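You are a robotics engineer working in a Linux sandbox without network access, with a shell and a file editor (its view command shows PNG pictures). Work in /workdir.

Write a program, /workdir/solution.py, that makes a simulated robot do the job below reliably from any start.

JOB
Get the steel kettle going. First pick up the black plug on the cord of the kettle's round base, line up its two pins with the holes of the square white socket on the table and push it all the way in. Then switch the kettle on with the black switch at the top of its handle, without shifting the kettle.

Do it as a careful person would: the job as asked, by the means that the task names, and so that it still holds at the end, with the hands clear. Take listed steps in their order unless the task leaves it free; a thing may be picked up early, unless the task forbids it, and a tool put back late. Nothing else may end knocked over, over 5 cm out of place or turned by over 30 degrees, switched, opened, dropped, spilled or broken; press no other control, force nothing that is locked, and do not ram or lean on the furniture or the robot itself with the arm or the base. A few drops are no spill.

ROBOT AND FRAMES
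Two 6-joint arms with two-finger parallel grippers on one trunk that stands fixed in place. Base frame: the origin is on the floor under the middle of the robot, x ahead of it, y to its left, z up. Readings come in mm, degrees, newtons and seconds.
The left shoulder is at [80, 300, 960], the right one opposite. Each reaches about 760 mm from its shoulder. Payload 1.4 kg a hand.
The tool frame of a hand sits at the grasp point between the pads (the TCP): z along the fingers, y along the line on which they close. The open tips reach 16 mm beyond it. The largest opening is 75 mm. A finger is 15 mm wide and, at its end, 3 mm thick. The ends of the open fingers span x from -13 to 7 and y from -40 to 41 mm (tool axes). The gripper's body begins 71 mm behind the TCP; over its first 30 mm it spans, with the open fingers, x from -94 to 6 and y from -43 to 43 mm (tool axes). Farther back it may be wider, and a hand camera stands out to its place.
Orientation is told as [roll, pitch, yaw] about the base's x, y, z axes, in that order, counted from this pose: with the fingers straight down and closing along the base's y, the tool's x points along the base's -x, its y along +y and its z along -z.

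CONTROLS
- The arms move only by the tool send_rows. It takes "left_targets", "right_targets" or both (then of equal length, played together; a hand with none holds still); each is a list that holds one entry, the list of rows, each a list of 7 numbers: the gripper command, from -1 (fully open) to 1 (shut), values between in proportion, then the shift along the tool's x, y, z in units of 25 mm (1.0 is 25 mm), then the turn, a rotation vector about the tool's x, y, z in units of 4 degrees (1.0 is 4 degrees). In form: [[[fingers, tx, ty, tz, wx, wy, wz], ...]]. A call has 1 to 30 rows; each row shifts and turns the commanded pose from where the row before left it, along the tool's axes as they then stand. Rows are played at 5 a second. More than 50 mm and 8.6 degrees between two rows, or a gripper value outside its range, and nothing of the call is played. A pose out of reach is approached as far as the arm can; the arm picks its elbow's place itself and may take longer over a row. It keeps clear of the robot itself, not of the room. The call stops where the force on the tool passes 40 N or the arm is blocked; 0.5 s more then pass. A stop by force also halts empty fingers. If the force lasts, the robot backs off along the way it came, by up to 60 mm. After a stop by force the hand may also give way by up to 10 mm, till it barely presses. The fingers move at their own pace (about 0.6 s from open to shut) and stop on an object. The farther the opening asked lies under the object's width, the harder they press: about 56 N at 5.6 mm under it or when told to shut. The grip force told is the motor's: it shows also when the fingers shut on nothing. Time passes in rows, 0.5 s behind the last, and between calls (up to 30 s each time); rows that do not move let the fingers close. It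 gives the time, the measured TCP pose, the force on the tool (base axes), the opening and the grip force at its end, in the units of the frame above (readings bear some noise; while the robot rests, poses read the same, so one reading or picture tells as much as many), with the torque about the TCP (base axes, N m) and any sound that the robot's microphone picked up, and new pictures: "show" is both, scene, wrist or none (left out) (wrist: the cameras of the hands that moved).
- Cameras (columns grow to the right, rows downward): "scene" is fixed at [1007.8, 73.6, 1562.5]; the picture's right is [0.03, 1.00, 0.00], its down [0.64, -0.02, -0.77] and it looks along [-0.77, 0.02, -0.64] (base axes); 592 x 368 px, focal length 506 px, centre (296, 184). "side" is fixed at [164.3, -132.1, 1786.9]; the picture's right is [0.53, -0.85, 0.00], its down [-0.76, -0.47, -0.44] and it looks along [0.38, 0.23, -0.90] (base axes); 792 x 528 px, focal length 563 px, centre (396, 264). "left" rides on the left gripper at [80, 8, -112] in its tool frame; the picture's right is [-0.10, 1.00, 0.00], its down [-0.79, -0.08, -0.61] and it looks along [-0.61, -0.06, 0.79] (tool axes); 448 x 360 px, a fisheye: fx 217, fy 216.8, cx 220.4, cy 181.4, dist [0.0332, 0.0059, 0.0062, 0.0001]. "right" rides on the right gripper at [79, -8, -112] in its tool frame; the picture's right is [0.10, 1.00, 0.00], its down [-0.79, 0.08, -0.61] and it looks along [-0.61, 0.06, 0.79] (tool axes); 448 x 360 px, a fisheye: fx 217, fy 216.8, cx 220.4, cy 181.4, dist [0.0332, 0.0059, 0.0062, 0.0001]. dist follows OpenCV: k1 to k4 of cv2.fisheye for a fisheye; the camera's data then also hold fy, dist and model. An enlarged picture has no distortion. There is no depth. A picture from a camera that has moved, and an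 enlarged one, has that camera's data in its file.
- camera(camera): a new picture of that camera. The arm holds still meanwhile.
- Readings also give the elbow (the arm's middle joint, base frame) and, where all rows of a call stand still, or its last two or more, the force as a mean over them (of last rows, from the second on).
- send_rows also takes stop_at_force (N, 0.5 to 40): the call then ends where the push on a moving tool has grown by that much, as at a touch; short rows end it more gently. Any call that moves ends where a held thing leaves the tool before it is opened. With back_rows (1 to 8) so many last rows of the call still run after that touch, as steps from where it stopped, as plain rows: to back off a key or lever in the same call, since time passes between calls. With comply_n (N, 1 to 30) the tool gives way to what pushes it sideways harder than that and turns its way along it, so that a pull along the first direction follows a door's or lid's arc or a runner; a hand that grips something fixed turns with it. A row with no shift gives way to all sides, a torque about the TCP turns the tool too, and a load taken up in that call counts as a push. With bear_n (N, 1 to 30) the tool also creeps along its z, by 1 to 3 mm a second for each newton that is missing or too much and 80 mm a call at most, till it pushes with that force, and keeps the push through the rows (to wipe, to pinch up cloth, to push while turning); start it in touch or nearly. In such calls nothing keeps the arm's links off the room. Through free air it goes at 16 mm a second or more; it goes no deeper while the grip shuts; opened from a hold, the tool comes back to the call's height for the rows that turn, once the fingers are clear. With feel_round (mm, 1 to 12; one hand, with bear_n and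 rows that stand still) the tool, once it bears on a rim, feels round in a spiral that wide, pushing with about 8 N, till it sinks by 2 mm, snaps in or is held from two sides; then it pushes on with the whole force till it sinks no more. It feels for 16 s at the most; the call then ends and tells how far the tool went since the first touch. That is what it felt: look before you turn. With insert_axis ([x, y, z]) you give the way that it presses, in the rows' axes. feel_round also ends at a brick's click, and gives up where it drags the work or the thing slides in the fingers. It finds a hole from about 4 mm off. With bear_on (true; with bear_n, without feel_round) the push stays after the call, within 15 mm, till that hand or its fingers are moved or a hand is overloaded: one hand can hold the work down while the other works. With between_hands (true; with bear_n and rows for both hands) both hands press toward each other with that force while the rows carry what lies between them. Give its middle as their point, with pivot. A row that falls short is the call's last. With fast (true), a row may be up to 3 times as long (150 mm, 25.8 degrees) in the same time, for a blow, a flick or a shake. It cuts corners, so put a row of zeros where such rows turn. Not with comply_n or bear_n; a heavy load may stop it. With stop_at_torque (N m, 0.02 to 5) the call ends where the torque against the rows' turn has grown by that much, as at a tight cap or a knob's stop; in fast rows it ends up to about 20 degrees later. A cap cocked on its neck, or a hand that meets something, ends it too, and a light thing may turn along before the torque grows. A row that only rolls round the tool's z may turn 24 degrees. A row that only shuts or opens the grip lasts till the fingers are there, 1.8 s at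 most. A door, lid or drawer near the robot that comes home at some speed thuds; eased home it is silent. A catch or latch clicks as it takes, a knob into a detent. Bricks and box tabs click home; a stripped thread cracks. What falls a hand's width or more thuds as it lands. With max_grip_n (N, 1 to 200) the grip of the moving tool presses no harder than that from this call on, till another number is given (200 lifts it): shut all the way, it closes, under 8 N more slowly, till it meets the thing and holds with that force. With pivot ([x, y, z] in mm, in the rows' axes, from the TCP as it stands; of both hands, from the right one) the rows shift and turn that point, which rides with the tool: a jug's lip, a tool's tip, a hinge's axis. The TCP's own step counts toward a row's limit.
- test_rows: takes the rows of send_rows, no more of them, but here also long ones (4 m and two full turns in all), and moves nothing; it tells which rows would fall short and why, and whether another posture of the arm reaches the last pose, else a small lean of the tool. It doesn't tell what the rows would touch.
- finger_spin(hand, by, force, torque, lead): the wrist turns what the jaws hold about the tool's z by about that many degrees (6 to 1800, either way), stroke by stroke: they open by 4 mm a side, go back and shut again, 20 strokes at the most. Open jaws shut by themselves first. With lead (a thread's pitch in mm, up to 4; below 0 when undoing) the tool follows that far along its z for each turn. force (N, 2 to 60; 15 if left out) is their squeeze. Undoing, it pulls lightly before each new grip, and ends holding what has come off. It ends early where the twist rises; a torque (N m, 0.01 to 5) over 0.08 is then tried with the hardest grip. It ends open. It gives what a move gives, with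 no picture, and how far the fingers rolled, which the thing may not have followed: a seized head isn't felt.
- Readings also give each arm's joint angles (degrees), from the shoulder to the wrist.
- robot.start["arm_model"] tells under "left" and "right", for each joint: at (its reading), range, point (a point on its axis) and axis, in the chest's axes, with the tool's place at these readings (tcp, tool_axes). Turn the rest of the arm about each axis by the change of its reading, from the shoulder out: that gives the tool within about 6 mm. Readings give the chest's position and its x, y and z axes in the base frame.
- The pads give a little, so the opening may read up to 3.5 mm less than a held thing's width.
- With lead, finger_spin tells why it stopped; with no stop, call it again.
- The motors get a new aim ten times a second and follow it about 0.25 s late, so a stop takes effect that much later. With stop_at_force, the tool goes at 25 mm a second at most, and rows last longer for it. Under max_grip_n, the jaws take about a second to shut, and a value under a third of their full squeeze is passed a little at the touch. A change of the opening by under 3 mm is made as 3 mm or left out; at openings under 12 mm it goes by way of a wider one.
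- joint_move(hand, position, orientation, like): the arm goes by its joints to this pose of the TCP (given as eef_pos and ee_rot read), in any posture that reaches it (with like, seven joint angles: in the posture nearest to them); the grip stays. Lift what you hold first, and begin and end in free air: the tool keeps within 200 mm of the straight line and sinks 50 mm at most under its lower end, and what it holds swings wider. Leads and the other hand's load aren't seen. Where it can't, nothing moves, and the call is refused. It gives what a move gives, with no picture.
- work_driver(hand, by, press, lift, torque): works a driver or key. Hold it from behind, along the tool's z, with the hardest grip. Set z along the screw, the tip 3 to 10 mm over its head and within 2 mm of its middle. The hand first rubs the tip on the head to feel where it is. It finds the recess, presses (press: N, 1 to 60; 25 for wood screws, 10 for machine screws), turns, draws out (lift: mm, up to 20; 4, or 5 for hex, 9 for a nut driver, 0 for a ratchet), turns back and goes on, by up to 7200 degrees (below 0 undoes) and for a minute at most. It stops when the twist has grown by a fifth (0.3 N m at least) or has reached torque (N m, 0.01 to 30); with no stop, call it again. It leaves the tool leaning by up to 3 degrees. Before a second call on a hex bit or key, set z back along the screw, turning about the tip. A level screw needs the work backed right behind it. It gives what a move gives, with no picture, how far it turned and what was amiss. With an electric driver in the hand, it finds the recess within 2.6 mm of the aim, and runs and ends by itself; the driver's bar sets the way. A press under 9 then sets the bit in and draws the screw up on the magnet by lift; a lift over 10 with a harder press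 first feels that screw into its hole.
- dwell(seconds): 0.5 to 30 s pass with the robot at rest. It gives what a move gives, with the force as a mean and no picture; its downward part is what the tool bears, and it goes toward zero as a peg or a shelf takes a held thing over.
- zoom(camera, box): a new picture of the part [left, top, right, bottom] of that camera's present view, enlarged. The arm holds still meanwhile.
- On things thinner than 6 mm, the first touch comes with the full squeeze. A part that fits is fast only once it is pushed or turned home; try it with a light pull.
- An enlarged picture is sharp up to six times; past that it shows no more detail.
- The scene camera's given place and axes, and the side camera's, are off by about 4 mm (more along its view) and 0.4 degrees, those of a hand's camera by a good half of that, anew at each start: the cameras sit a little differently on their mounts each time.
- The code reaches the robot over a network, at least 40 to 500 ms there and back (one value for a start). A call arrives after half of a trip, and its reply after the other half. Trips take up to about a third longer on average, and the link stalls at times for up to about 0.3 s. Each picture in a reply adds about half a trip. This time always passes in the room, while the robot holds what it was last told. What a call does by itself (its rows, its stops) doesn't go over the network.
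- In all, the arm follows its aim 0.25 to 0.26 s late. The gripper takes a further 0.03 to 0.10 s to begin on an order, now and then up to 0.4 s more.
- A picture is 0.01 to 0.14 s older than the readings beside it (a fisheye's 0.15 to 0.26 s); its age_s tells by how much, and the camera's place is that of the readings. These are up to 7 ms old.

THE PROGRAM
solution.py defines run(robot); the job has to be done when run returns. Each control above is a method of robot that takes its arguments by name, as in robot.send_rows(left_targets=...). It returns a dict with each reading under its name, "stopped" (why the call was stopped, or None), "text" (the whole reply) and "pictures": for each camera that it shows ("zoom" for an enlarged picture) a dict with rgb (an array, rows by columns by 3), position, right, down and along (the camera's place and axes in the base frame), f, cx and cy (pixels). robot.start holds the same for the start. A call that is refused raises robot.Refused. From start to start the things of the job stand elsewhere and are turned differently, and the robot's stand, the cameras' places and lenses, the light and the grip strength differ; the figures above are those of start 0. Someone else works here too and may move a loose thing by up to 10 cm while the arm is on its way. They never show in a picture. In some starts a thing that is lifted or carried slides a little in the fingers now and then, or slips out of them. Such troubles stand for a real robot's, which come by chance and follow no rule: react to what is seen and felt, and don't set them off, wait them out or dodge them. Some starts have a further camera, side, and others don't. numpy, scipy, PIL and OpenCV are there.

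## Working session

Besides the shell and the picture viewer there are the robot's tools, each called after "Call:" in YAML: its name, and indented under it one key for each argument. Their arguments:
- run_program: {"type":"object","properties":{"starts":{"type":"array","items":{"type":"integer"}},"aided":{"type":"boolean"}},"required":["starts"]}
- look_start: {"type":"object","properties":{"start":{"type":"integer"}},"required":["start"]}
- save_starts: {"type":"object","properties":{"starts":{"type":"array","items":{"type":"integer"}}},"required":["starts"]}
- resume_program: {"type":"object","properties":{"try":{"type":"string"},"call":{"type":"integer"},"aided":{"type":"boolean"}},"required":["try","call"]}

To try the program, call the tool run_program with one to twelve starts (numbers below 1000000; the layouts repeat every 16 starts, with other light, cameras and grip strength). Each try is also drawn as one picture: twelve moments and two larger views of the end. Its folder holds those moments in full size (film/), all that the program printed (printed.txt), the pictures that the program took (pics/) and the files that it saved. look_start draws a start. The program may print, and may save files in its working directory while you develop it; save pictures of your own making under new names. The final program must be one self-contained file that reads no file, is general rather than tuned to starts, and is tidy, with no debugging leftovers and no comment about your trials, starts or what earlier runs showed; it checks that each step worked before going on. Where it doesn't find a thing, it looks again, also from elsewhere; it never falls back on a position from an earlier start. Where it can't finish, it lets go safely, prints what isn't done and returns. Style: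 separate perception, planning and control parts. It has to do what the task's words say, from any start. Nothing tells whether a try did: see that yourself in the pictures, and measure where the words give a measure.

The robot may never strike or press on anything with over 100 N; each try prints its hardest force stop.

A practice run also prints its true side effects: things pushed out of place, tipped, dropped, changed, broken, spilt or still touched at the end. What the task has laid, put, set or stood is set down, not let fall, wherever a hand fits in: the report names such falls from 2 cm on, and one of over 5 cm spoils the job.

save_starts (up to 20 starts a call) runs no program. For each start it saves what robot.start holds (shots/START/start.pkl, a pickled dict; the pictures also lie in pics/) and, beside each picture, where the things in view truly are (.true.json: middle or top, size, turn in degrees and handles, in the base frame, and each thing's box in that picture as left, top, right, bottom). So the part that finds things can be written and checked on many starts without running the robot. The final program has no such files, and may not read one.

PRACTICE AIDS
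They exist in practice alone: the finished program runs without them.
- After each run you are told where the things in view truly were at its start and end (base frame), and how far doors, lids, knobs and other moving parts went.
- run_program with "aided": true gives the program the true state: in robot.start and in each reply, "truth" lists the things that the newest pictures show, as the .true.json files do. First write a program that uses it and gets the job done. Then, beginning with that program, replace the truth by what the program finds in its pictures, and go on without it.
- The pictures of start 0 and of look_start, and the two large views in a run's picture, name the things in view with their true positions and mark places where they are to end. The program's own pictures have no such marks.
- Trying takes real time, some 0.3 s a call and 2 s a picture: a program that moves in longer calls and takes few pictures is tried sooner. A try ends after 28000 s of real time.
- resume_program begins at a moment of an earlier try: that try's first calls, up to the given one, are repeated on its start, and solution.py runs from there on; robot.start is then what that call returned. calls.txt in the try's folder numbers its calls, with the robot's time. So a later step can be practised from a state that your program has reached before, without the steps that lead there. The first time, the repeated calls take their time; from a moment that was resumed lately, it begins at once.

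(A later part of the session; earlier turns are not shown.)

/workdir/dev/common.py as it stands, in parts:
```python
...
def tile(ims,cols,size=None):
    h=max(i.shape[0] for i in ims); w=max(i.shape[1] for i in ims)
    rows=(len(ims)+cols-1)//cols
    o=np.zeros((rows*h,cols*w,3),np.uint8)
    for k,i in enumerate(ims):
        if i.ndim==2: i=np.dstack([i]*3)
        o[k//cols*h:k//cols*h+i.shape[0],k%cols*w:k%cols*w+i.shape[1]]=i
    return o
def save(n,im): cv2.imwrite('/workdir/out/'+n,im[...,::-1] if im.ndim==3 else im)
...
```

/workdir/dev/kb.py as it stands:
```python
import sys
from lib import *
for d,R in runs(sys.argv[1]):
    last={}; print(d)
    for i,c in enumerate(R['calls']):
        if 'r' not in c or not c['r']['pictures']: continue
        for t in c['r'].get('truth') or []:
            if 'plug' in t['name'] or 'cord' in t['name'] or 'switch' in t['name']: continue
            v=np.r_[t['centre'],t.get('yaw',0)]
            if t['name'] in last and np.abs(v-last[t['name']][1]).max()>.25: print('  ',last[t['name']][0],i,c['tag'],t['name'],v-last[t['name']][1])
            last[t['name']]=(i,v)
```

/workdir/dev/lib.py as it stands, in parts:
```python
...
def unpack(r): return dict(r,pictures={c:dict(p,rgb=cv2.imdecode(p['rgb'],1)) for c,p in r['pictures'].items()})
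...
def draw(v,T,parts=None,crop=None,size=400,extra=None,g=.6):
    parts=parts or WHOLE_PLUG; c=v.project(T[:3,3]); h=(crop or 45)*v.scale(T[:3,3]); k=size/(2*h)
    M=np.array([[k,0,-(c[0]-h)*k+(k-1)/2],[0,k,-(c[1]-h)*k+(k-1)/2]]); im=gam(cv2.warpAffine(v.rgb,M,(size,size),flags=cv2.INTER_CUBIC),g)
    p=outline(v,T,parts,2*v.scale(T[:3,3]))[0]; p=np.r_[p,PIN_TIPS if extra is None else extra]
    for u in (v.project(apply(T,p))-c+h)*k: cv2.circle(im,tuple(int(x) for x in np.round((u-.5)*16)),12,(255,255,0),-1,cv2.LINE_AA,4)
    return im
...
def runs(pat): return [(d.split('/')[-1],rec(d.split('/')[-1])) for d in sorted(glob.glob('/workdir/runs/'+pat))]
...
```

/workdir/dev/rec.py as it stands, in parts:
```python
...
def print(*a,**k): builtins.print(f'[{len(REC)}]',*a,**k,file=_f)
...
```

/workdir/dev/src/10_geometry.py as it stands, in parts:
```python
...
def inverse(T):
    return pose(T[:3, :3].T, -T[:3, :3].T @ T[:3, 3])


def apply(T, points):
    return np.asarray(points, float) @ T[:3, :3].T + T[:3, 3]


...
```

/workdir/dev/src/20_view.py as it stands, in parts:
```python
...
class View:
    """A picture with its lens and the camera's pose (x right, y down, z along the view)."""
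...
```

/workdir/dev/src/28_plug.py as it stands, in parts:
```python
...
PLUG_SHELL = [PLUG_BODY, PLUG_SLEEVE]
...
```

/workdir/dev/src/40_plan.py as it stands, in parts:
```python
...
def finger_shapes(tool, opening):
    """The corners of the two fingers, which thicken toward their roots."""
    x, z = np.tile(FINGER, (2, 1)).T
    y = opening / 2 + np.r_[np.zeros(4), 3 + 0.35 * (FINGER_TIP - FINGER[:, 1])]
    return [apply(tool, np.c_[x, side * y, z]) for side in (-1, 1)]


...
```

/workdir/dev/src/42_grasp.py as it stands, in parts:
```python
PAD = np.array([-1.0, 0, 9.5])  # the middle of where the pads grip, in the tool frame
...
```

Call:
run_program:
  starts: [224,225,226,227,228,229,230,231]
  aided: true

```text
start 224: the program ran to its end; ended at 621 s after 280 calls; force stops 0; side effects: none; picture: runs/020_start224/film.png
truly, at the start (base frame, mm): kettle base plug middle [430.0, 157.0, 741.0], turned 32.0 degrees; socket middle [502.0, -78.0, 746.0], turned -135.0 degrees; kettle switch middle [543.0, 235.0, 922.0], turned to -0.0 degrees (shut 0.0, open 12.0); kettle lid middle [476.0, 303.0, 923.0], turned to -0.0 degrees (shut 0.0, open 85.0); teaspoon middle [288.0, 249.0, 727.0], turned -129.0 degrees; steel kettle middle [489.0, 289.0, 831.0], turned -45.0 degrees; kettle base middle [474.0, 304.0, 733.0], turned -135.0 degrees; sponge middle [237.0, 124.0, 736.0]; kettle base cord middle [465.0, 129.0, 740.0]; small purple bottle cap middle [534.0, 470.0, 786.0], turned -135.0 degrees; small purple bottle middle [534.0, 470.0, 755.0], turned -135.0 degrees; small blue stapler arm middle [668.0, 237.0, 741.0], turned to -0.0 degrees (shut 0.0, open 13.0); small blue stapler middle [668.0, 237.0, 730.0], turned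 -100.0 degrees; sugar box lid middle [633.0, 46.0, 786.0], turned -127.0 degrees; sugar box middle [633.0, 46.0, 754.0], turned -127.0 degrees
truly, at the end (base frame, mm): kettle base plug middle [393.0, 0.0, 741.0], turned -2.0 degrees; socket middle [502.0, -78.0, 746.0], turned -135.0 degrees; kettle switch middle [543.0, 235.0, 922.0], turned to -0.0 degrees (shut 0.0, open 12.0); kettle lid middle [476.0, 303.0, 923.0], turned to -0.0 degrees (shut 0.0, open 85.0); sponge middle [237.0, 124.0, 736.0]; teaspoon middle [288.0, 249.0, 727.0], turned -129.0 degrees; kettle base cord middle [439.0, 112.0, 736.0]; steel kettle middle [489.0, 288.0, 831.0], turned -45.0 degrees; kettle base middle [474.0, 304.0, 733.0], turned -135.0 degrees; sugar box lid middle [633.0, 46.0, 786.0], turned -127.0 degrees; sugar box middle [633.0, 46.0, 754.0], turned -127.0 degrees
truly, parts that move: kettle switch turns from 0 (shut) to 12 (open) degrees: -0 at the start, -0 to -0 on the way, -0 at the end; kettle lid turns from 0 (shut) to 85 (open) degrees: -0 at the start, -0 to -0 on the way, -0 at the end; small blue stapler arm turns from 0 (shut) to 13 (open) degrees: -0 at the start, -0 to -0 on the way, -0 at the end

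start 225: the program ran to its end; ended at 173 s after 125 calls; force stops 0; side effects: none; picture: runs/020_start225/film.png
truly, at the start (base frame, mm): kettle base plug middle [284.0, 132.0, 741.0], turned -74.0 degrees; socket middle [431.0, -7.0, 746.0], turned -135.0 degrees; kettle switch middle [472.0, 305.0, 922.0], turned to -0.0 degrees (shut 0.0, open 12.0); steel kettle middle [418.0, 359.0, 831.0], turned -45.0 degrees; kettle lid middle [405.0, 374.0, 923.0], turned to -0.0 degrees (shut 0.0, open 85.0); small blue stapler arm middle [598.0, 308.0, 741.0], turned to -0.0 degrees (shut 0.0, open 13.0); small blue stapler middle [598.0, 308.0, 730.0], turned -100.0 degrees; kettle base middle [403.0, 375.0, 733.0], turned -135.0 degrees; sugar box lid middle [562.0, 117.0, 786.0], turned -127.0 degrees; black mesh pen cup middle [675.0, 230.0, 769.0], turned -135.0 degrees; sugar box middle [562.0, 117.0, 754.0], turned -127.0 degrees; small pink-lidded box lid middle [700.0, 403.0, 761.0], turned -163.0 degrees; kettle base cord middle [331.0, 175.0, 730.0]; small purple bottle cap middle [463.0, 541.0, 786.0], turned -135.0 degrees; small pink-lidded box middle [700.0, 403.0, 741.0], turned -163.0 degrees; small purple bottle middle [463.0, 541.0, 755.0], turned -135.0 degrees
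truly, at the end (base frame, mm): kettle base plug middle [431.0, -7.0, 760.0], turned -135.0 degrees; socket middle [431.0, -7.0, 746.0], turned -135.0 degrees; kettle switch middle [472.0, 307.0, 917.0], turned to 12.0 degrees (shut 0.0, open 12.0); kettle lid middle [405.0, 374.0, 923.0], turned to -0.0 degrees (shut 0.0, open 85.0); kettle base cord middle [398.0, 147.0, 732.0]; sponge middle [166.0, 194.0, 736.0]; steel kettle middle [418.0, 359.0, 831.0], turned -45.0 degrees; sugar box lid middle [562.0, 117.0, 786.0], turned -127.0 degrees; teaspoon middle [218.0, 320.0, 727.0], turned -129.0 degrees; sugar box middle [562.0, 117.0, 754.0], turned -127.0 degrees; kettle base middle [403.0, 375.0, 733.0], turned -135.0 degrees; small blue stapler arm middle [598.0, 308.0, 741.0], turned to -0.0 degrees (shut 0.0, open 13.0)
truly, parts that move: kettle switch turns from 0 (shut) to 12 (open) degrees: -0 at the start, -0 to 12 on the way, 12 at the end; kettle lid turns from 0 (shut) to 85 (open) degrees: -0 at the start, -0 to -0 on the way, -0 at the end; small blue stapler arm turns from 0 (shut) to 13 (open) degrees: -0 at the start, -0 to -0 on the way, -0 at the end

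start 226: the program ran to its end; ended at 168 s after 120 calls; force stops 0; side effects: none; picture: runs/020_start226/film.png
truly, at the start (base frame, mm): kettle base plug middle [422.0, 160.0, 741.0], turned -39.0 degrees; socket middle [467.0, 28.0, 746.0], turned -135.0 degrees; kettle switch middle [508.0, 341.0, 922.0], turned to -0.0 degrees (shut 0.0, open 12.0); kettle lid middle [440.0, 409.0, 923.0], turned to -0.0 degrees (shut 0.0, open 85.0); teaspoon middle [253.0, 355.0, 727.0], turned -129.0 degrees; steel kettle middle [454.0, 395.0, 831.0], turned -45.0 degrees; sponge middle [202.0, 230.0, 736.0]; kettle base cord middle [419.0, 195.0, 730.0]; kettle base middle [438.0, 410.0, 733.0], turned -135.0 degrees; sugar box lid middle [598.0, 152.0, 786.0], turned -127.0 degrees; small purple bottle cap middle [499.0, 576.0, 786.0], turned -135.0 degrees; sugar box middle [598.0, 152.0, 754.0], turned -127.0 degrees; small blue stapler arm middle [633.0, 343.0, 741.0], turned to -0.0 degrees (shut 0.0, open 13.0); small purple bottle middle [499.0, 576.0, 755.0], turned -135.0 degrees; small blue stapler middle [633.0, 343.0, 730.0], turned -100.0 degrees; black mesh pen cup middle [711.0, 265.0, 769.0], turned -135.0 degrees
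truly, at the end (base frame, mm): kettle base plug middle [467.0, 28.0, 760.0], turned -135.0 degrees; socket middle [467.0, 28.0, 746.0], turned -135.0 degrees; kettle switch middle [507.0, 342.0, 917.0], turned to 12.0 degrees (shut 0.0, open 12.0); kettle base cord middle [415.0, 173.0, 734.0]; sponge middle [202.0, 230.0, 736.0]; kettle lid middle [440.0, 409.0, 923.0], turned to -0.0 degrees (shut 0.0, open 85.0); teaspoon middle [253.0, 355.0, 727.0], turned -129.0 degrees; sugar box lid middle [598.0, 152.0, 786.0], turned -127.0 degrees; steel kettle middle [454.0, 394.0, 831.0], turned -45.0 degrees; sugar box middle [598.0, 152.0, 754.0], turned -127.0 degrees; kettle base middle [438.0, 410.0, 733.0], turned -135.0 degrees
truly, parts that move: kettle switch turns from 0 (shut) to 12 (open) degrees: -0 at the start, -0 to 12 on the way, 12 at the end; kettle lid turns from 0 (shut) to 85 (open) degrees: -0 at the start, -0 to -0 on the way, -0 at the end; small blue stapler arm turns from 0 (shut) to 13 (open) degrees: -0 at the start, -0 to -0 on the way, -0 at the end

start 227: the program ran to its end; ended at 204 s after 129 calls; force stops 0; side effects: none; picture: runs/020_start227/film.png
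truly, at the start (base frame, mm): kettle base plug middle [282.0, 186.0, 741.0], turned 64.0 degrees; socket middle [431.0, -7.0, 746.0], turned -135.0 degrees; kettle switch middle [472.0, 305.0, 922.0], turned to -0.0 degrees (shut 0.0, open 12.0); steel kettle middle [418.0, 359.0, 831.0], turned -45.0 degrees; kettle lid middle [405.0, 374.0, 923.0], turned to -0.0 degrees (shut 0.0, open 85.0); small blue stapler arm middle [598.0, 308.0, 741.0], turned to -0.0 degrees (shut 0.0, open 13.0); small blue stapler middle [598.0, 308.0, 730.0], turned -100.0 degrees; kettle base middle [403.0, 375.0, 733.0], turned -135.0 degrees; sugar box lid middle [562.0, 117.0, 786.0], turned -127.0 degrees; kettle base cord middle [368.0, 184.0, 735.0]; black mesh pen cup middle [675.0, 230.0, 769.0], turned -135.0 degrees; sugar box middle [562.0, 117.0, 754.0], turned -127.0 degrees; small pink-lidded box lid middle [700.0, 403.0, 761.0], turned -163.0 degrees; small pink-lidded box middle [700.0, 403.0, 741.0], turned -163.0 degrees; teaspoon middle [218.0, 320.0, 727.0], turned -129.0 degrees; patterned mug middle [620.0, 585.0, 763.0], turned -20.0 degrees
truly, at the end (base frame, mm): kettle base plug middle [431.0, -7.0, 760.0], turned -135.0 degrees; socket middle [431.0, -7.0, 746.0], turned -135.0 degrees; kettle switch middle [472.0, 306.0, 917.0], turned to 12.0 degrees (shut 0.0, open 12.0); kettle lid middle [405.0, 373.0, 923.0], turned to -0.0 degrees (shut 0.0, open 85.0); kettle base cord middle [379.0, 140.0, 739.0]; sponge middle [166.0, 194.0, 736.0]; steel kettle middle [418.0, 359.0, 831.0], turned -45.0 degrees; sugar box lid middle [562.0, 117.0, 786.0], turned -127.0 degrees; teaspoon middle [218.0, 320.0, 727.0], turned -129.0 degrees; sugar box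 middle [562.0, 117.0, 754.0], turned -127.0 degrees; kettle base middle [403.0, 374.0, 733.0], turned -135.0 degrees; small blue stapler arm middle [598.0, 308.0, 741.0], turned to -0.0 degrees (shut 0.0, open 13.0); small blue stapler middle [598.0, 308.0, 730.0], turned -100.0 degrees
truly, parts that move: kettle switch turns from 0 (shut) to 12 (open) degrees: -0 at the start, -0 to 12 on the way, 12 at the end; kettle lid turns from 0 (shut) to 85 (open) degrees: -0 at the start, -0 to -0 on the way, -0 at the end; small blue stapler arm turns from 0 (shut) to 13 (open) degrees: -0 at the start, -0 to -0 on the way, -0 at the end

start 228: the program ran to its end; ended at 267 s after 136 calls; force stops 0; side effects: none; picture: runs/020_start228/film.png
truly, at the start (base frame, mm): kettle base plug middle [357.0, 206.0, 741.0], turned 25.0 degrees; socket middle [467.0, -42.0, 746.0], turned -135.0 degrees; kettle switch middle [508.0, 270.0, 922.0], turned to -0.0 degrees (shut 0.0, open 12.0); kettle lid middle [440.0, 338.0, 923.0], turned to -0.0 degrees (shut 0.0, open 85.0); steel kettle middle [454.0, 324.0, 831.0], turned -45.0 degrees; teaspoon middle [253.0, 284.0, 727.0], turned -129.0 degrees; kettle base middle [438.0, 339.0, 733.0], turned -135.0 degrees; kettle base cord middle [396.0, 160.0, 733.0]; sponge middle [202.0, 159.0, 736.0]; small purple bottle cap middle [499.0, 506.0, 786.0], turned -135.0 degrees; small purple bottle middle [499.0, 506.0, 755.0], turned -135.0 degrees; small blue stapler arm middle [633.0, 273.0, 741.0], turned to -0.0 degrees (shut 0.0, open 13.0); small blue stapler middle [633.0, 272.0, 730.0], turned -100.0 degrees; sugar box lid middle [598.0, 81.0, 786.0], turned -127.0 degrees; sugar box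 middle [598.0, 81.0, 754.0], turned -127.0 degrees; black mesh pen cup middle [711.0, 194.0, 769.0], turned -135.0 degrees
truly, at the end (base frame, mm): kettle base plug middle [467.0, -43.0, 760.0], turned -135.0 degrees; socket middle [467.0, -42.0, 746.0], turned -135.0 degrees; kettle switch middle [507.0, 271.0, 917.0], turned to 12.0 degrees (shut 0.0, open 12.0); kettle lid middle [441.0, 338.0, 923.0], turned to -0.0 degrees (shut 0.0, open 85.0); sponge middle [202.0, 159.0, 736.0]; kettle base cord middle [412.0, 105.0, 742.0]; teaspoon middle [253.0, 284.0, 727.0], turned -129.0 degrees; steel kettle middle [454.0, 323.0, 831.0], turned -45.0 degrees; kettle base middle [438.0, 339.0, 733.0], turned -135.0 degrees; sugar box lid middle [598.0, 81.0, 786.0], turned -127.0 degrees; sugar box middle [598.0, 81.0, 754.0], turned -127.0 degrees
truly, parts that move: kettle switch turns from 0 (shut) to 12 (open) degrees: -0 at the start, -0 to 12 on the way, 12 at the end; kettle lid turns from 0 (shut) to 85 (open) degrees: -0 at the start, -0 to -0 on the way, -0 at the end; small blue stapler arm turns from 0 (shut) to 13 (open) degrees: -0 at the start, -0 to -0 on the way, -0 at the end

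start 229: the program ran to its end; ended at 487 s after 341 calls; force stops 0; side effects: none; picture: runs/020_start229/film.png
truly, at the start (base frame, mm): kettle base plug middle [391.0, 183.0, 741.0], turned 101.0 degrees; socket middle [537.0, -42.0, 746.0], turned -135.0 degrees; kettle switch middle [578.0, 270.0, 922.0], turned to -0.0 degrees (shut 0.0, open 12.0); teaspoon middle [324.0, 284.0, 727.0], turned -129.0 degrees; sponge middle [272.0, 159.0, 736.0]; kettle lid middle [511.0, 338.0, 923.0], turned to -0.0 degrees (shut 0.0, open 85.0); steel kettle middle [524.0, 324.0, 831.0], turned -45.0 degrees; kettle base middle [509.0, 339.0, 733.0], turned -135.0 degrees; kettle base cord middle [483.0, 181.0, 734.0]; small purple bottle cap middle [569.0, 506.0, 786.0], turned -135.0 degrees; small purple bottle middle [569.0, 506.0, 755.0], turned -135.0 degrees; small blue stapler arm middle [704.0, 273.0, 741.0], turned to -0.0 degrees (shut 0.0, open 13.0); small blue stapler middle [704.0, 272.0, 730.0], turned -100.0 degrees; sugar box lid middle [668.0, 81.0, 786.0], turned -127.0 degrees; sugar box middle [668.0, 81.0, 754.0], turned -127.0 degrees
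truly, at the end (base frame, mm): kettle base plug middle [537.0, -43.0, 761.0], turned -135.0 degrees; socket middle [537.0, -42.0, 746.0], turned -135.0 degrees; kettle switch middle [576.0, 274.0, 917.0], turned to 12.0 degrees (shut 0.0, open 12.0); sponge middle [272.0, 159.0, 736.0]; kettle lid middle [509.0, 339.0, 923.0], turned to -0.0 degrees (shut 0.0, open 85.0); teaspoon middle [324.0, 284.0, 727.0], turned -129.0 degrees; kettle base cord middle [511.0, 116.0, 741.0]; steel kettle middle [522.0, 325.0, 831.0], turned -44.0 degrees; kettle base middle [507.0, 340.0, 733.0], turned -134.0 degrees
truly, parts that move: kettle switch turns from 0 (shut) to 12 (open) degrees: -0 at the start, -0 to 12 on the way, 12 at the end; kettle lid turns from 0 (shut) to 85 (open) degrees: -0 at the start, -0 to -0 on the way, -0 at the end; small blue stapler arm turns from 0 (shut) to 13 (open) degrees: -0 at the start, -0 to -0 on the way, -0 at the end

start 230: the program ran to its end; ended at 215 s after 129 calls; force stops 0; side effects: none; picture: runs/020_start230/film.png
truly, at the start (base frame, mm): kettle base plug middle [425.0, -21.0, 741.0], turned 83.0 degrees; socket middle [502.0, -78.0, 746.0], turned -135.0 degrees; kettle switch middle [543.0, 235.0, 922.0], turned to -0.0 degrees (shut 0.0, open 12.0); kettle lid middle [476.0, 303.0, 923.0], turned to -0.0 degrees (shut 0.0, open 85.0); teaspoon middle [288.0, 249.0, 727.0], turned -129.0 degrees; steel kettle middle [489.0, 289.0, 831.0], turned -45.0 degrees; kettle base middle [474.0, 304.0, 733.0], turned -135.0 degrees; sponge middle [237.0, 124.0, 736.0]; small purple bottle cap middle [534.0, 470.0, 786.0], turned -135.0 degrees; kettle base cord middle [475.0, 98.0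, 731.0]; small purple bottle middle [534.0, 470.0, 755.0], turned -135.0 degrees; small blue stapler arm middle [668.0, 237.0, 741.0], turned to -0.0 degrees (shut 0.0, open 13.0); small blue stapler middle [668.0, 237.0, 730.0], turned -100.0 degrees; sugar box lid middle [633.0, 46.0, 786.0], turned -127.0 degrees; sugar box middle [633.0, 46.0, 754.0], turned -127.0 degrees; patterned mug middle [691.0, 514.0, 763.0], turned -20.0 degrees
truly, at the end (base frame, mm): kettle base plug middle [502.0, -78.0, 760.0], turned -135.0 degrees; socket middle [502.0, -78.0, 746.0], turned -135.0 degrees; kettle switch middle [542.0, 236.0, 917.0], turned to 12.0 degrees (shut 0.0, open 12.0); kettle lid middle [476.0, 303.0, 923.0], turned to -0.0 degrees (shut 0.0, open 85.0); sponge middle [237.0, 124.0, 736.0]; teaspoon middle [288.0, 249.0, 727.0], turned -129.0 degrees; steel kettle middle [489.0, 289.0, 831.0], turned -45.0 degrees; kettle base cord middle [451.0, 72.0, 738.0]; kettle base middle [474.0, 304.0, 733.0], turned -135.0 degrees; sugar box lid middle [633.0, 46.0, 786.0], turned -127.0 degrees; sugar box middle [633.0, 46.0, 754.0], turned -127.0 degrees
truly, parts that move: kettle switch turns from 0 (shut) to 12 (open) degrees: -0 at the start, -0 to 12 on the way, 12 at the end; kettle lid turns from 0 (shut) to 85 (open) degrees: -0 at the start, -0 to -0 on the way, -0 at the end; small blue stapler arm turns from 0 (shut) to 13 (open) degrees: -0 at the start, -0 to -0 on the way, -0 at the end

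start 231: the program ran to its end; ended at 211 s after 125 calls; force stops 0; side effects: none; picture: runs/020_start231/film.png
truly, at the start (base frame, mm): kettle base plug middle [415.0, 187.0, 741.0], turned -131.0 degrees; socket middle [467.0, -42.0, 746.0], turned -135.0 degrees; kettle switch middle [508.0, 270.0, 922.0], turned to -0.0 degrees (shut 0.0, open 12.0); kettle lid middle [440.0, 338.0, 923.0], turned to -0.0 degrees (shut 0.0, open 85.0); steel kettle middle [454.0, 324.0, 831.0], turned -45.0 degrees; teaspoon middle [253.0, 284.0, 727.0], turned -129.0 degrees; kettle base middle [438.0, 339.0, 733.0], turned -135.0 degrees; kettle base cord middle [405.0, 190.0, 729.0]; sponge middle [202.0, 159.0, 736.0]; small purple bottle cap middle [499.0, 506.0, 786.0], turned -135.0 degrees; small purple bottle middle [499.0, 506.0, 755.0], turned -135.0 degrees; small blue stapler arm middle [633.0, 273.0, 741.0], turned to -0.0 degrees (shut 0.0, open 13.0); small blue stapler middle [633.0, 272.0, 730.0], turned -100.0 degrees; sugar box lid middle [598.0, 81.0, 786.0], turned -127.0 degrees; sugar box middle [598.0, 81.0, 754.0], turned -127.0 degrees; black mesh pen cup middle [711.0, 194.0, 769.0], turned -135.0 degrees
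truly, at the end (base frame, mm): kettle base plug middle [467.0, -43.0, 760.0], turned -135.0 degrees; socket middle [467.0, -42.0, 746.0], turned -135.0 degrees; kettle switch middle [508.0, 271.0, 917.0], turned to 12.0 degrees (shut 0.0, open 12.0); kettle lid middle [441.0, 338.0, 923.0], turned to -0.0 degrees (shut 0.0, open 85.0); sponge middle [202.0, 159.0, 736.0]; kettle base cord middle [422.0, 106.0, 733.0]; steel kettle middle [454.0, 324.0, 831.0], turned -44.0 degrees; teaspoon middle [253.0, 284.0, 727.0], turned -129.0 degrees; sugar box lid middle [598.0, 81.0, 786.0], turned -127.0 degrees; kettle base middle [439.0, 339.0, 733.0], turned -134.0 degrees; sugar box middle [598.0, 81.0, 754.0], turned -127.0 degrees
truly, parts that move: kettle switch turns from 0 (shut) to 12 (open) degrees: -0 at the start, -0 to 12 on the way, 12 at the end; kettle lid turns from 0 (shut) to 85 (open) degrees: -0 at the start, -0 to -0 on the way, -0 at the end; small blue stapler arm turns from 0 (shut) to 13 (open) degrees: -0 at the start, -0 to -0 on the way, -0 at the end
```

```bash
cd /workdir/dev && python sm.py '020_*'; python kb.py '020_*229'
```

```text
020_start224 | cal 4 | cal 7 | cand T v0.92 v0.94 | grasp yaw -48 lean 33 tilt 2 cord -57 | held 52.7 [0.3 -0.1 -0.3 -0.3 0.6 0.4] | [49]Plugging in broke off: stopped in row 16 (left hand): the held thing left the tool; the commanded pose is now  | cand T v0.92 v0.88 | grasp yaw 0 lean 36 tilt 38 cord -161 | [71]Plugging in broke off: there is no way to the plug. | cand T v0.92 v0.87 | grasp yaw 0 lean 36 tilt 38 cord -161 | [88]Plugging in broke off: there is no way to the plug. | cand T v0.93 v0.87 | grasp yaw 0 lean 33 tilt 37 cord -161 | [105]Plugging in broke off: there is no way to the plug. |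 cand T v0.94 v0.84 | grasp yaw 0 lean 33 tilt 36 cord -161 | [129]Plugging in broke off: the plug isn't where it should be. | cand T v0.85 v0.92 | grasp yaw 0 lean 24 tilt 11 cord -154 | held 35.3 [0.3 0.3 0.4 0.2 -0.3 -0.2] | carried 135 lean 21 pad [-0. 0. -0.5] 35.3 | [158]Plugging in broke off: a straight move is out of reach. | [158]Setting the plug down broke off: there is no room to carry the plug. | inspect 0.22 [-0.1 0.2 0.9] | inspect 0.1 [0.1 -0. -5.5] | inspect 0.33 [-0.3 0.2 3.3] | inspect 0.22 [-0.3 0.3 6.8] | inspect 0.23 [0.1 -0.3 -6.2] | inspect 0.21 [0.1 -0.2 0.6] | cand T v0.63 v0.88 v0.89 | grasp yaw -90 lean 45 tilt 88 cord 111 | [208]Plugging in broke off: the plug isn't where it should be. | cand T v0.66 v0.57 v0.86 v0.62 v0.78 v0.91 v0.86 | grasp yaw 90 lean -36 tilt 93 cord 128 | held 39.2 [-0.8 0.8 -0.8 3.5 -1.8 1.5] | [257]Plugging in broke off: stopped in row 15 (left hand): the held thing left the tool; the commanded pose is now  | inspect 0.21 [0.3 0.1 0.5] | inspect 0.12 [0.4 -0.1 -5.6] | inspect 0.33 [-0.2 -0.1 4.1] | inspect 0.21 [-0.4 0.4 7.2] | inspect 0.24 [0.2 -0.3 -5.3] | inspect 0.22 [0.1 -0.1 0.1] | [278]Not done: the plug is not in the socket and the kettle is not switched on (the plug did not go in). | cpu 186.76368716800002
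020_start225 | cal 4 | cal 7 | cand T v0.88 v0.87 | grasp yaw 0 lean 3 tilt 3 cord -166 | held 35.3 [0.9 -1.8 0.8 0.4 0.5 0.2] | carried 134 lean 3 pad [-1.1 1.6 -1.3] 35.3 | pecks 1 | push 24 snap sight [0.1 -0.7 -18.8] [-0.8 -0.1 -0.1] | inspect 0.92 [0.1 -0.4 1. ] | press 11 | [123]The plug is in and the kettle's lamp is lit. | cpu 12.015856967000001
020_start226 | cal 4 | cal 7 | cand T v0.91 v0.87 | grasp yaw 0 lean 24 tilt 1 cord -129 | held 35.5 [0.3 0.8 0.2 -2.1 -2.2 -0.3] | carried 135 lean 25 pad [0. -0.7 -0.4] 35.5 | pecks 1 | push 20 snap sight [0.2 0.5 -19.4] [0.5 -0.7 -0.2] | inspect 0.84 [-0.3 -0.1 0.6] | press 11 | [118]The plug is in and the kettle's lamp is lit. | cpu 12.413681726
020_start227 | cal 4 | cal 7 | cand T v0.93 v0.92 | grasp yaw -90 lean 21 tilt 0 cord -26 | held 39.5 [0.3 0.3 0.3 1.5 -1.6 3.6] | carried 135 lean 20 pad [-18. 0.7 0.6] 39.6 | pecks 3 | push 24 snap sight [1.6 -0.1 -19.2] [0. -0.6 -0.1] | inspect 0.93 [0.4 0. 0.4] | press 5 | [127]The plug is in and the kettle's lamp is lit. | cpu 14.254720616
020_start228 | cal 7 | cal 10 | cand T v0.91 v0.93 | grasp yaw -48 lean 24 tilt 2 cord -66 | held 53.2 [0.6 0.1 0.7 1.2 0.9 0.5] | carried 135 lean 25 pad [-2.8 -0.8 -0.5] 52.6 | pecks 4 | push 24 snap sight [0.4 -0.5 -19.4] [-0.9 -1. -0.9] | inspect 0.93 [0. -0. -0.2] | press 5 | [134]The plug is in and the kettle's lamp is lit. | cpu 14.535714015000002
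020_start229 | cal 4 | cal 7 | cand T v0.88 v0.92 | grasp yaw -180 lean 24 tilt 1 cord 12 | held 35.3 [-0.4 0.6 0.6 1.1 -0.8 0.3] | carried 55 lean 25 pad [0.4 -0.6 -0.3] 35.3 | cand T v0.92 v0.9 | grasp yaw 0 lean 27 tilt 2 cord 55 | held 35.3 [0.3 -2.6 2.5 -0.2 0.7 0.2] | carried 136 lean 27 pad [-0.7 1.5 -1.7] 35.3 | pecks 2 | push 33  sight [0.5 -0.8 -17. ] [-0.3 -0.9 -0. ] | inspect 0.96 [0.1 0.1 1.4] | press 28 | [339]Not done: the plug is in, but the kettle is not switched on (the kettle's lamp does not light up). | cpu 27.912219743999998
020_start230 | cal 4 | cal 7 | cand T v0.91 v0.85 v0.92 | grasp yaw 48 lean 30 tilt 2 cord -7 | held 53.1 [0.6 -0.6 1. -0.5 -0.1 0.6] | carried 135 lean 31 pad [-0.9 0.2 -1.2] 53.1 | pecks 2 | push 24 snap sight [1. -0.7 -18.7] [0.1 -0.8 0.8] | inspect 0.93 [-0. 0.1 -0.4] | press 7 | [127]The plug is in and the kettle's lamp is lit. | cpu 15.700879724
020_start231 | cal 4 | cal 7 | cand T v0.91 v0.85 | grasp yaw 0 lean 18 tilt 1 cord 139 | held 35.2 [0.3 0.2 -1.1 0.3 0.4 0.2] | carried 134 lean 18 pad [-0.3 0.2 0.1] 35.2 | pecks 3 | push 20 snap sight [0. -0.1 -19. ] [-0.2 0.2 0. ] | inspect 0.97 [0.1 -0. 0.1] | press 7 | [123]The plug is in and the kettle's lamp is lit. | cpu 13.271097598
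020_start229
   85 88 carry steel kettle [1. 0. 0. 0.]
   161 163 switch steel kettle [-1.  0.  0.  0.]
   208 210 switch kettle lid [-1.  0.  0.  0.]
   208 210 switch kettle base [-1.  0.  0.  0.]
   210 212 switch kettle lid [1. 0. 0. 0.]
   212 214 switch kettle lid [-1.  0.  0.  0.]
   220 222 switch steel kettle [-1.  0.  0.  0.]
   222 224 switch kettle base [0. 1. 0. 0.]
   224 231 lamp kettle lid [0. 1. 0. 0.]
   224 231 lamp steel kettle [0. 1. 0. 0.]
   256 258 switch steel kettle [ 0. -1.  0.  0.]
   258 260 switch steel kettle [0. 1. 0. 0.]
   260 262 switch steel kettle [ 0. -1.  0.  1.]
   260 262 switch kettle base [0. 0. 0. 1.]
   262 264 switch steel kettle [0. 1. 0. 0.]
   270 272 switch steel kettle [ 0. -1.  0.  0.]
   272 274 switch kettle lid [-1.  0.  0.  0.]
   272 274 switch steel kettle [0. 1. 0. 0.]
   276 278 switch kettle base [-1.  0.  0.  0.]
   325 327 switch kettle base [0. 0. 1. 0.]
   327 329 switch steel kettle [-1.  0.  0.  0.]
   327 329 switch kettle base [ 0.  0. -1.  0.]
   329 331 switch kettle base [0. 0. 1. 0.]
   331 338 lamp kettle base [ 0.  0. -1.  0.]
```

```bash
cd /workdir/dev && grep -E "push|sight|press|inspect|NOTE|peck" ../runs/020_start229/log.txt | cut -c1-170 | head -64; grep -h -A3 "push" ../runs/020_start22[5-8]/log.txt | grep -E "push|sight" | paste - - | cut -c1-120
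```

```text
[91]    sight [-2.9  0.4 13.4] [-0.6 -0.2 -0.1] F [ 2. -0. -1.]
[93] peck
[94]    sight [-0.5  2.2 -0.1] [-0.2 -0.1 -0.1] F [ 6. -3. -1.]
[96] peck
[97]    sight [ 0.9 -0.1 -0.6] [ 0.7  0.5 -0.1] F [-2.  2.  0.]
[99]    sight [ 0.2  0.4 -7. ] [0.5 0.6 0.2] F [ 8. -4.  4.]
[100] push 6 
[101]    sight [ 0.1 -0.  -7.2] [-0.3  0.6  0.3] F [-3.  3.  6.]
[102] push 9 
[103]    sight [  0.1   1.3 -13.9] [0.2 0.6 0.2] F [-4.  2.  6.]
[104] push 12 
[105]    sight [  0.   -0.1 -14. ] [-0.8  0.2  0. ] F [-8.  6. 13.]
[106] push 16 
[107]    sight [  0.   -0.3 -14.9] [ 0.1 -0.2 -0. ] F [-5.  4. 16.]
[108] push 20 
[109]    sight [  0.3  -0.6 -17.1] [-0.2 -0.3 -0. ] F [-2.  1. 21.]
[110] push 24 
[111]    sight [  0.5  -0.6 -17. ] [-0.3 -0.8  0.1] F [ 1.  2. 25.]
[112] push 28 
[113]    sight [  0.3  -0.8 -16.9] [-0.  -0.4  0. ] F [ 2. -1. 28.]
[114] push 31 
[115]    sight [  0.5  -0.4 -17.1] [ 0.1 -0.7  0. ] F [ 0.  3. 31.]
[116] push 33 
[117]    sight [  0.5  -0.8 -17. ] [-0.3 -0.9 -0. ] F [ 3.  0. 34.]
[128] inspect 0.96 [0.1 0.1 1.4]
[152] press 2 [1.42 0.25 4.1 ] [ 4.8 -0.2  2.8] {'centre': [579.0, 270.0, 922.0], 'now': 0.3}
[154] press 2 [1.43 0.45 4.11] [6.4 0.  3.5] {'centre': [579.0, 270.0, 922.0], 'now': 0.4}
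[156] press 3 [0.45 0.55 3.95] [-3.9  0.2  0.2] {'centre': [579.0, 270.0, 922.0], 'now': 0.2}
[158] press 4 [0.07 1.46 3.08] [-2.3 -0.9  1. ] {'centre': [579.0, 270.0, 921.0], 'now': 0.7}
[160] press 5 [-0.01  1.57  2.41] [ 3.2 -0.8  4. ] {'centre': [578.0, 270.0, 921.0], 'now': 2.5}
[162] press 7 [-2.45  2.38 -2.26] [3.2 0.  6.9] {'centre': [578.0, 271.0, 917.0], 'now': 12.0}
[164] press 9 [-3.32  2.78 -3.41] [-4.  -1.4  5.5] {'centre': [578.0, 271.0, 917.0], 'now': 12.0}
[166] press 11 [-4.19  3.28 -4.06] [ 3.9 -0.5 10.4] {'centre': [578.0, 271.0, 917.0], 'now': 12.0}
[168] press 14 [-5.06  3.38 -5.  ] [-2.1 -1.9 10.1] {'centre': [577.0, 271.0, 917.0], 'now': 12.0}
[170] press 17 [-5.44  3.59 -5.86] [-2.8 -0.6 14.7] {'centre': [577.0, 271.0, 917.0], 'now': 12.0}
[172] press 20 [-7.39  3.89 -8.27] [ 1.8 -0.7 18.6] {'centre': [577.0, 271.0, 917.0], 'now': 12.0}
[174] press 24 [-8.15  4.49 -9.52] [ 5.9 -3.1 23.2] {'centre': [577.0, 271.0, 917.0], 'now': 12.0}
[176] press 28 [ -9.07   5.   -15.06] [ 5.4 -2.1 26.7] {'centre': [577.0, 271.0, 917.0], 'now': 12.0}
[201] press 2 [-0.57  1.12  5.09] [8.  0.6 3.4] {'centre': [577.0, 271.0, 917.0], 'now': 12.0}
[203] press 2 [-1.79  1.63  4.76] [-3.1 -0.4 -0.6] {'centre': [577.0, 271.0, 917.0], 'now': 12.0}
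[205] press 3 [-1.8   2.34  4.79] [ 3.4 -0.2  2.6] {'centre': [577.0, 271.0, 917.0], 'now': 12.0}
[207] press 4 [-2.01  2.74  4.5 ] [ 2.7 -0.6  3. ] {'centre': [577.0, 271.0, 917.0], 'now': 12.0}
[209] press 5 [-2.13  3.65  4.02] [-7.7 -0.7  0.9] {'centre': [577.0, 271.0, 917.0], 'now': 12.0}
[211] press 7 [-2.41  3.75  3.1 ] [-4.9 -1.9  3.3] {'centre': [577.0, 271.0, 917.0], 'now': 12.0}
[213] press 9 [-2.82  4.16  2.62] [ 2.2 -1.1  8.2] {'centre': [577.0, 271.0, 917.0], 'now': 12.0}
[215] press 11 [-3.92  4.26  2.14] [ 0.8 -1.3  8.3] {'centre': [577.0, 271.0, 917.0], 'now': 12.0}
[217] press 14 [-4.63  4.46  1.3 ] [-0.5 -1.7 10.7] {'centre': [577.0, 271.0, 917.0], 'now': 12.0}
[219] press 17 [-5.05  4.97  0.87] [ 3.  -2.1 14.3] {'centre': [577.0, 271.0, 917.0], 'now': 12.0}
[221] press 20 [-6.15  4.76 -0.92] [ 2.4 -1.7 16.2] {'centre': [577.0, 271.0, 917.0], 'now': 12.0}
[223] press 24 [-7.45  5.47 -2.86] [ 1.  -1.4 19.2] {'centre': [577.0, 271.0, 917.0], 'now': 12.0}
[225] press 28 [-8.21  5.67 -8.56] [-0.7 -3.7 23. ] {'centre': [577.0, 271.0, 917.0], 'now': 12.0}
[255] press 2 [-0.31  0.57  4.33] [ 6.6 -0.9  1.7] {'centre': [577.0, 272.0, 917.0], 'now': 12.0}
[257] press 2 [-0.31  0.77  4.03] [ 3.  -0.7  1.5] {'centre': [577.0, 272.0, 917.0], 'now': 12.0}
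[259] press 3 [-0.78  1.27  3.51] [2.8 0.8 3.1] {'centre': [577.0, 272.0, 917.0], 'now': 12.0}
[261] press 4 [-0.95  1.27  3.2 ] [-2.8 -1.2  0. ] {'centre': [577.0, 272.0, 917.0], 'now': 12.0}
[263] press 5 [-0.84  1.88  2.83] [ 2.  -1.   3.8] {'centre': [577.0, 272.0, 917.0], 'now': 12.0}
[265] press 7 [-1.23  2.39  2.4 ] [-0.1 -1.5  5.6] {'centre': [577.0, 272.0, 917.0], 'now': 12.0}
[267] press 9 [-2.3   2.49  1.76] [-0.2 -1.8  6.4] {'centre': [577.0, 272.0, 917.0], 'now': 12.0}
[269] press 11 [-3.08  2.79  1.08] [ 3.9 -0.6 10.5] {'centre': [577.0, 272.0, 917.0], 'now': 12.0}
[271] press 14 [-3.84  2.79  0.34] [ 2.1 -1.6 12.3] {'centre': [577.0, 272.0, 917.0], 'now': 12.0}
[273] press 17 [-4.41  2.99 -0.7 ] [ 3.  -2.9 15.2] {'centre': [576.0, 272.0, 917.0], 'now': 12.0}
[275] press 20 [-6.37  3.08 -3.48] [ 3.  -3.7 17. ] {'centre': [576.0, 272.0, 917.0], 'now': 12.0}
[277] press 24 [-7.14  3.48 -4.54] [-0.3 -4.7 20.2] {'centre': [576.0, 272.0, 917.0], 'now': 12.0}
[279] press 28 [ -8.47   3.98 -10.25] [-0.9 -4.9 22.6] {'centre': [576.0, 272.0, 917.0], 'now': 12.0}
[61] push 6 	[62]    sight [ 0.  -0.5 -8.2] [ 0.2  0.2 -0.3] F [-10.   8.   6.]
[63] push 9 	[64]    sight [  0.    0.5 -12.8] [ 1.4  0.4 -0.3] F [-5.  6.  7.]
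[65] push 12 	[66]    sight [ -0.   -0.7 -13.7] [-1.3  0.4 -0.2] F [-4.  4. 11.]
[67] push 16 	[68]    sight [ -0.2   0.1 -14.1] [ 1.6  0.4 -0.1] F [ 4. -3. 17.]
[69] push 20 	[70]    sight [ -0.   -0.9 -15. ] [-0.9  0.4 -0.2] F [-5.  4. 19.]
[71] push 24 snap	[72]    sight [  0.1  -0.7 -18.8] [-0.8 -0.1 -0.1] F [ 2. -2. 22.]
[58] push 6 	[59]    sight [ 0.3 -0.1 -6.8] [-0.3 -0.   0.1] F [-4.  4.  6.]
[60] push 9 	[61]    sight [  0.1   0.5 -12.9] [0.1 0.3 0.1] F [-3.  2.  6.]
[62] push 12 	[63]    sight [ -0.1   0.5 -13.8] [-0.   0.7  0.2] F [ 0.  2. 12.]
[64] push 16 	[65]    sight [ -0.1  -0.  -14.7] [-0.5  0.2  0.4] F [-1.  0. 16.]
[66] push 20 snap	[67]    sight [  0.2   0.5 -19.4] [ 0.5 -0.7 -0.2] F [-0.  1. 18.]
[66] push 6 	[67]    sight [ 1.6 -0.1 -6.8] [ 0.4 -1.5 -0.1] F [-5.  3.  5.]
[68] push 9 	[69]    sight [ -0.5   0.4 -12.4] [ 1.1  2.2 -0.4] F [-1.  2.  7.]
[70] push 12 	[71]    sight [  1.9  -0.  -14.1] [ 0.2 -1.  -0.5] F [-5.  4. 11.]
[72] push 16 	[73]    sight [  2.8  -0.2 -15.6] [-0.3 -1.8 -0.3] F [ 3.  0. 17.]
[74] push 20 	[75]    sight [  0.8  -0.  -18.1] [ 0.2  0.3 -0.3] F [ 4. -0. 20.]
[76] push 24 snap	[77]    sight [  1.6  -0.1 -19.2] [ 0.  -0.6 -0.1] F [ 2.  0. 24.]
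[76] push 6 	[77]    sight [-0.2  0.  -6.4] [-0.5  1.6 -0.2] F [-4.  4.  4.]
[78] push 9 	[79]    sight [ -0.4   0.1 -13.2] [ 0.2  1.6 -0.3] F [-5.  2.  6.]
[80] push 12 	[81]    sight [ -0.1   0.1 -14.2] [-0.3  0.9 -0.2] F [-5.  3. 11.]
[82] push 16 	[83]    sight [  0.1   0.2 -14.8] [ 0.1  0.3 -0.3] F [ 1. -0. 15.]
[84] push 20 	[85]    sight [  0.4   0.4 -15.4] [-0.2  0.3 -0.2] F [-2.  2. 19.]
[86] push 24 snap	[87]    sight [  0.4  -0.5 -19.4] [-0.9 -1.  -0.9] F [ 4. -2. 21.]
```

View /workdir/runs/020_start229/film.png

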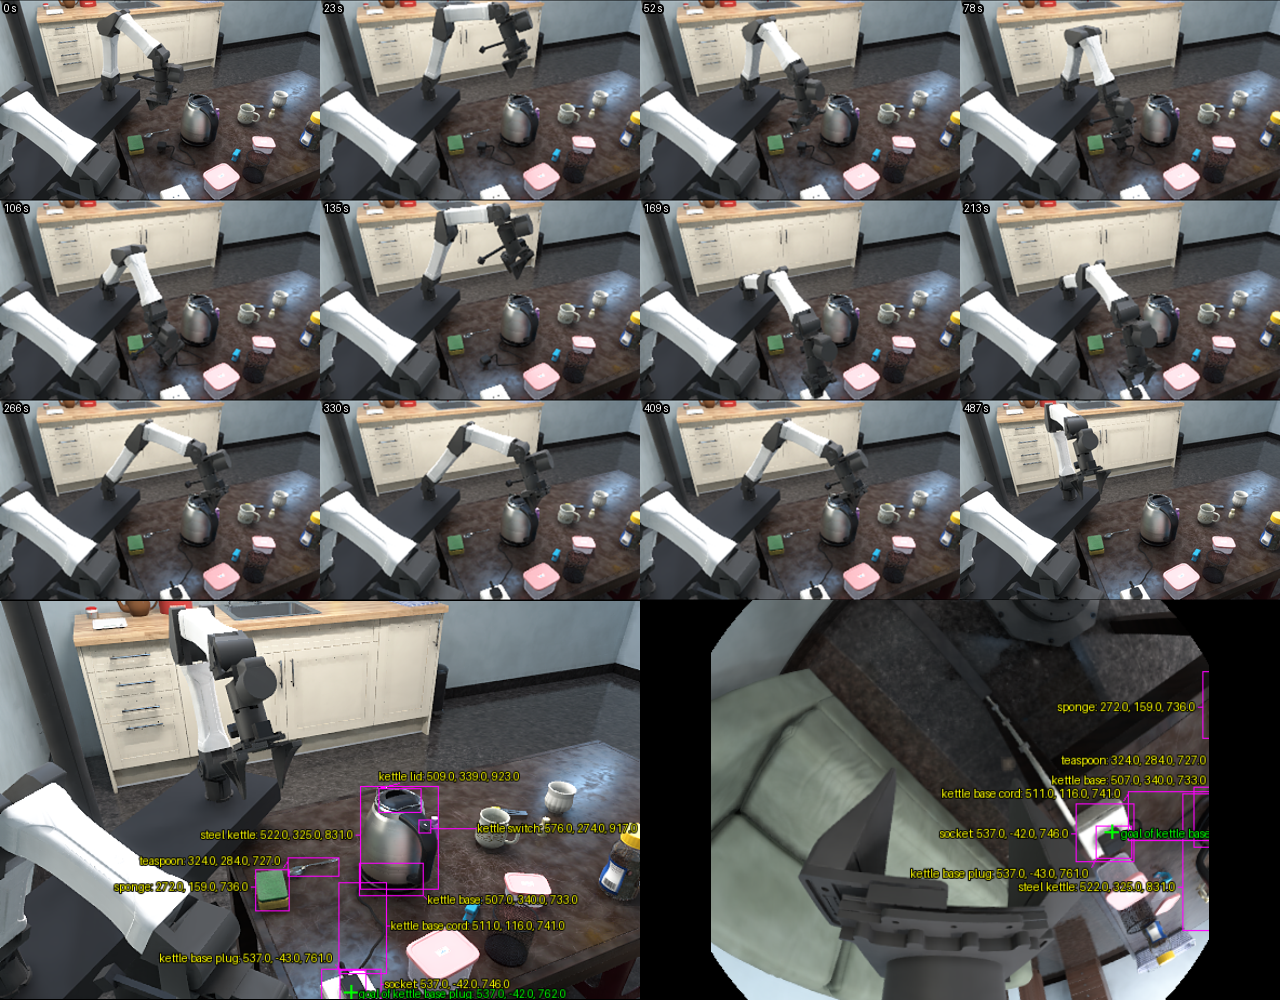

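```bash
cd /workdir/dev && cat > t.py <<'E'
from lib import *
import sys
ims=[]
for d,R in runs(sys.argv[1]):
    o=[]
    for i,tag,T,sc,cam in [f for f in R['extra'].get('fits',[]) if f[1] in('push',)]:
        H=inverse(R['extra']['mount']@T)
        op=[c['r']['left_opening'] for c in R['calls'][:i] if 'r' in c and 'left_opening' in c['r']][-1]
        low=np.concatenate(finger_shapes(H,op))[:,2].min()
        o.append(f'{apply(H,PAD)[2]:.1f}/{low:.1f}')
    print(d,*o)
    if '229' in d:
        for i,tag,T,sc,cam in [f for f in R['extra'].get('fits',[]) if f[1] in('push',)][3::5]:
            v=View(unpack(R['calls'][i]['r'])['pictures']['zoom']); v.pose=cam; ims.append(draw(v,cam@T,PLUG_SHELL,50,800))
save('a.png',tile(ims,2))
E
python t.py '0[12][078]_*'
```

```text
010_start7
010_start8
017_start176 -0.3/-10.6 -0.4/-10.7 -0.4/-10.6 -0.3/-10.4 -0.3/-10.5 -0.6/-10.8
017_start180 -1.2/-11.2 -0.9/-10.9 -0.9/-10.9 -0.9/-11.0 -0.9/-10.9 -0.7/-10.7
017_start191 -0.0/-9.4 -0.1/-9.5 -0.4/-9.9 -0.0/-9.4 -0.1/-9.5
017_start195 0.1/-8.6 0.3/-8.5 0.6/-8.2 0.6/-8.2 0.5/-8.3
018_start195 -0.4/-9.5 0.1/-8.8 -0.6/-9.7 0.1/-8.9 -0.0/-9.1
018_start197 0.1/-10.1 0.4/-10.0 0.2/-10.1 0.4/-9.9 -0.0/-10.4
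018_start198 -1.3/-11.3 -1.5/-11.5 -1.4/-11.3 1.7/-7.7 1.6/-7.9 1.7/-7.8 1.6/-7.8 2.1/-7.3
018_start206 0.1/-9.5 0.2/-9.6 0.3/-9.6 -0.1/-9.5 -0.2/-9.8 -0.1/-9.7
020_start224
020_start225 -0.6/-7.6 -0.8/-7.6 -0.3/-7.3 -1.0/-7.9 -0.6/-7.6 -0.9/-8.0
020_start226 -0.4/-10.3 -0.4/-10.1 -0.4/-9.9 -0.4/-10.0 -0.4/-10.1
020_start227 0.9/-8.2 -0.4/-10.0 0.9/-8.4 1.6/-7.5 0.6/-8.5 1.0/-8.0
020_start228 -0.7/-10.2 -0.7/-10.5 -0.7/-10.4 -0.7/-10.4 -0.5/-10.1 -0.6/-10.5
020_start229 -1.3/-10.8 -0.8/-10.3 -1.4/-10.8 -1.5/-11.0 -1.6/-11.1 -1.6/-11.4 -1.8/-11.4 -1.5/-11.3 -1.7/-11.5
020_start230 -1.3/-11.4 -1.2/-11.3 -1.2/-11.3 -1.2/-11.2 -1.3/-11.3 -1.3/-11.4
020_start231 1.1/-7.7 1.1/-7.7 1.1/-7.6 1.1/-7.6 1.0/-7.7
```

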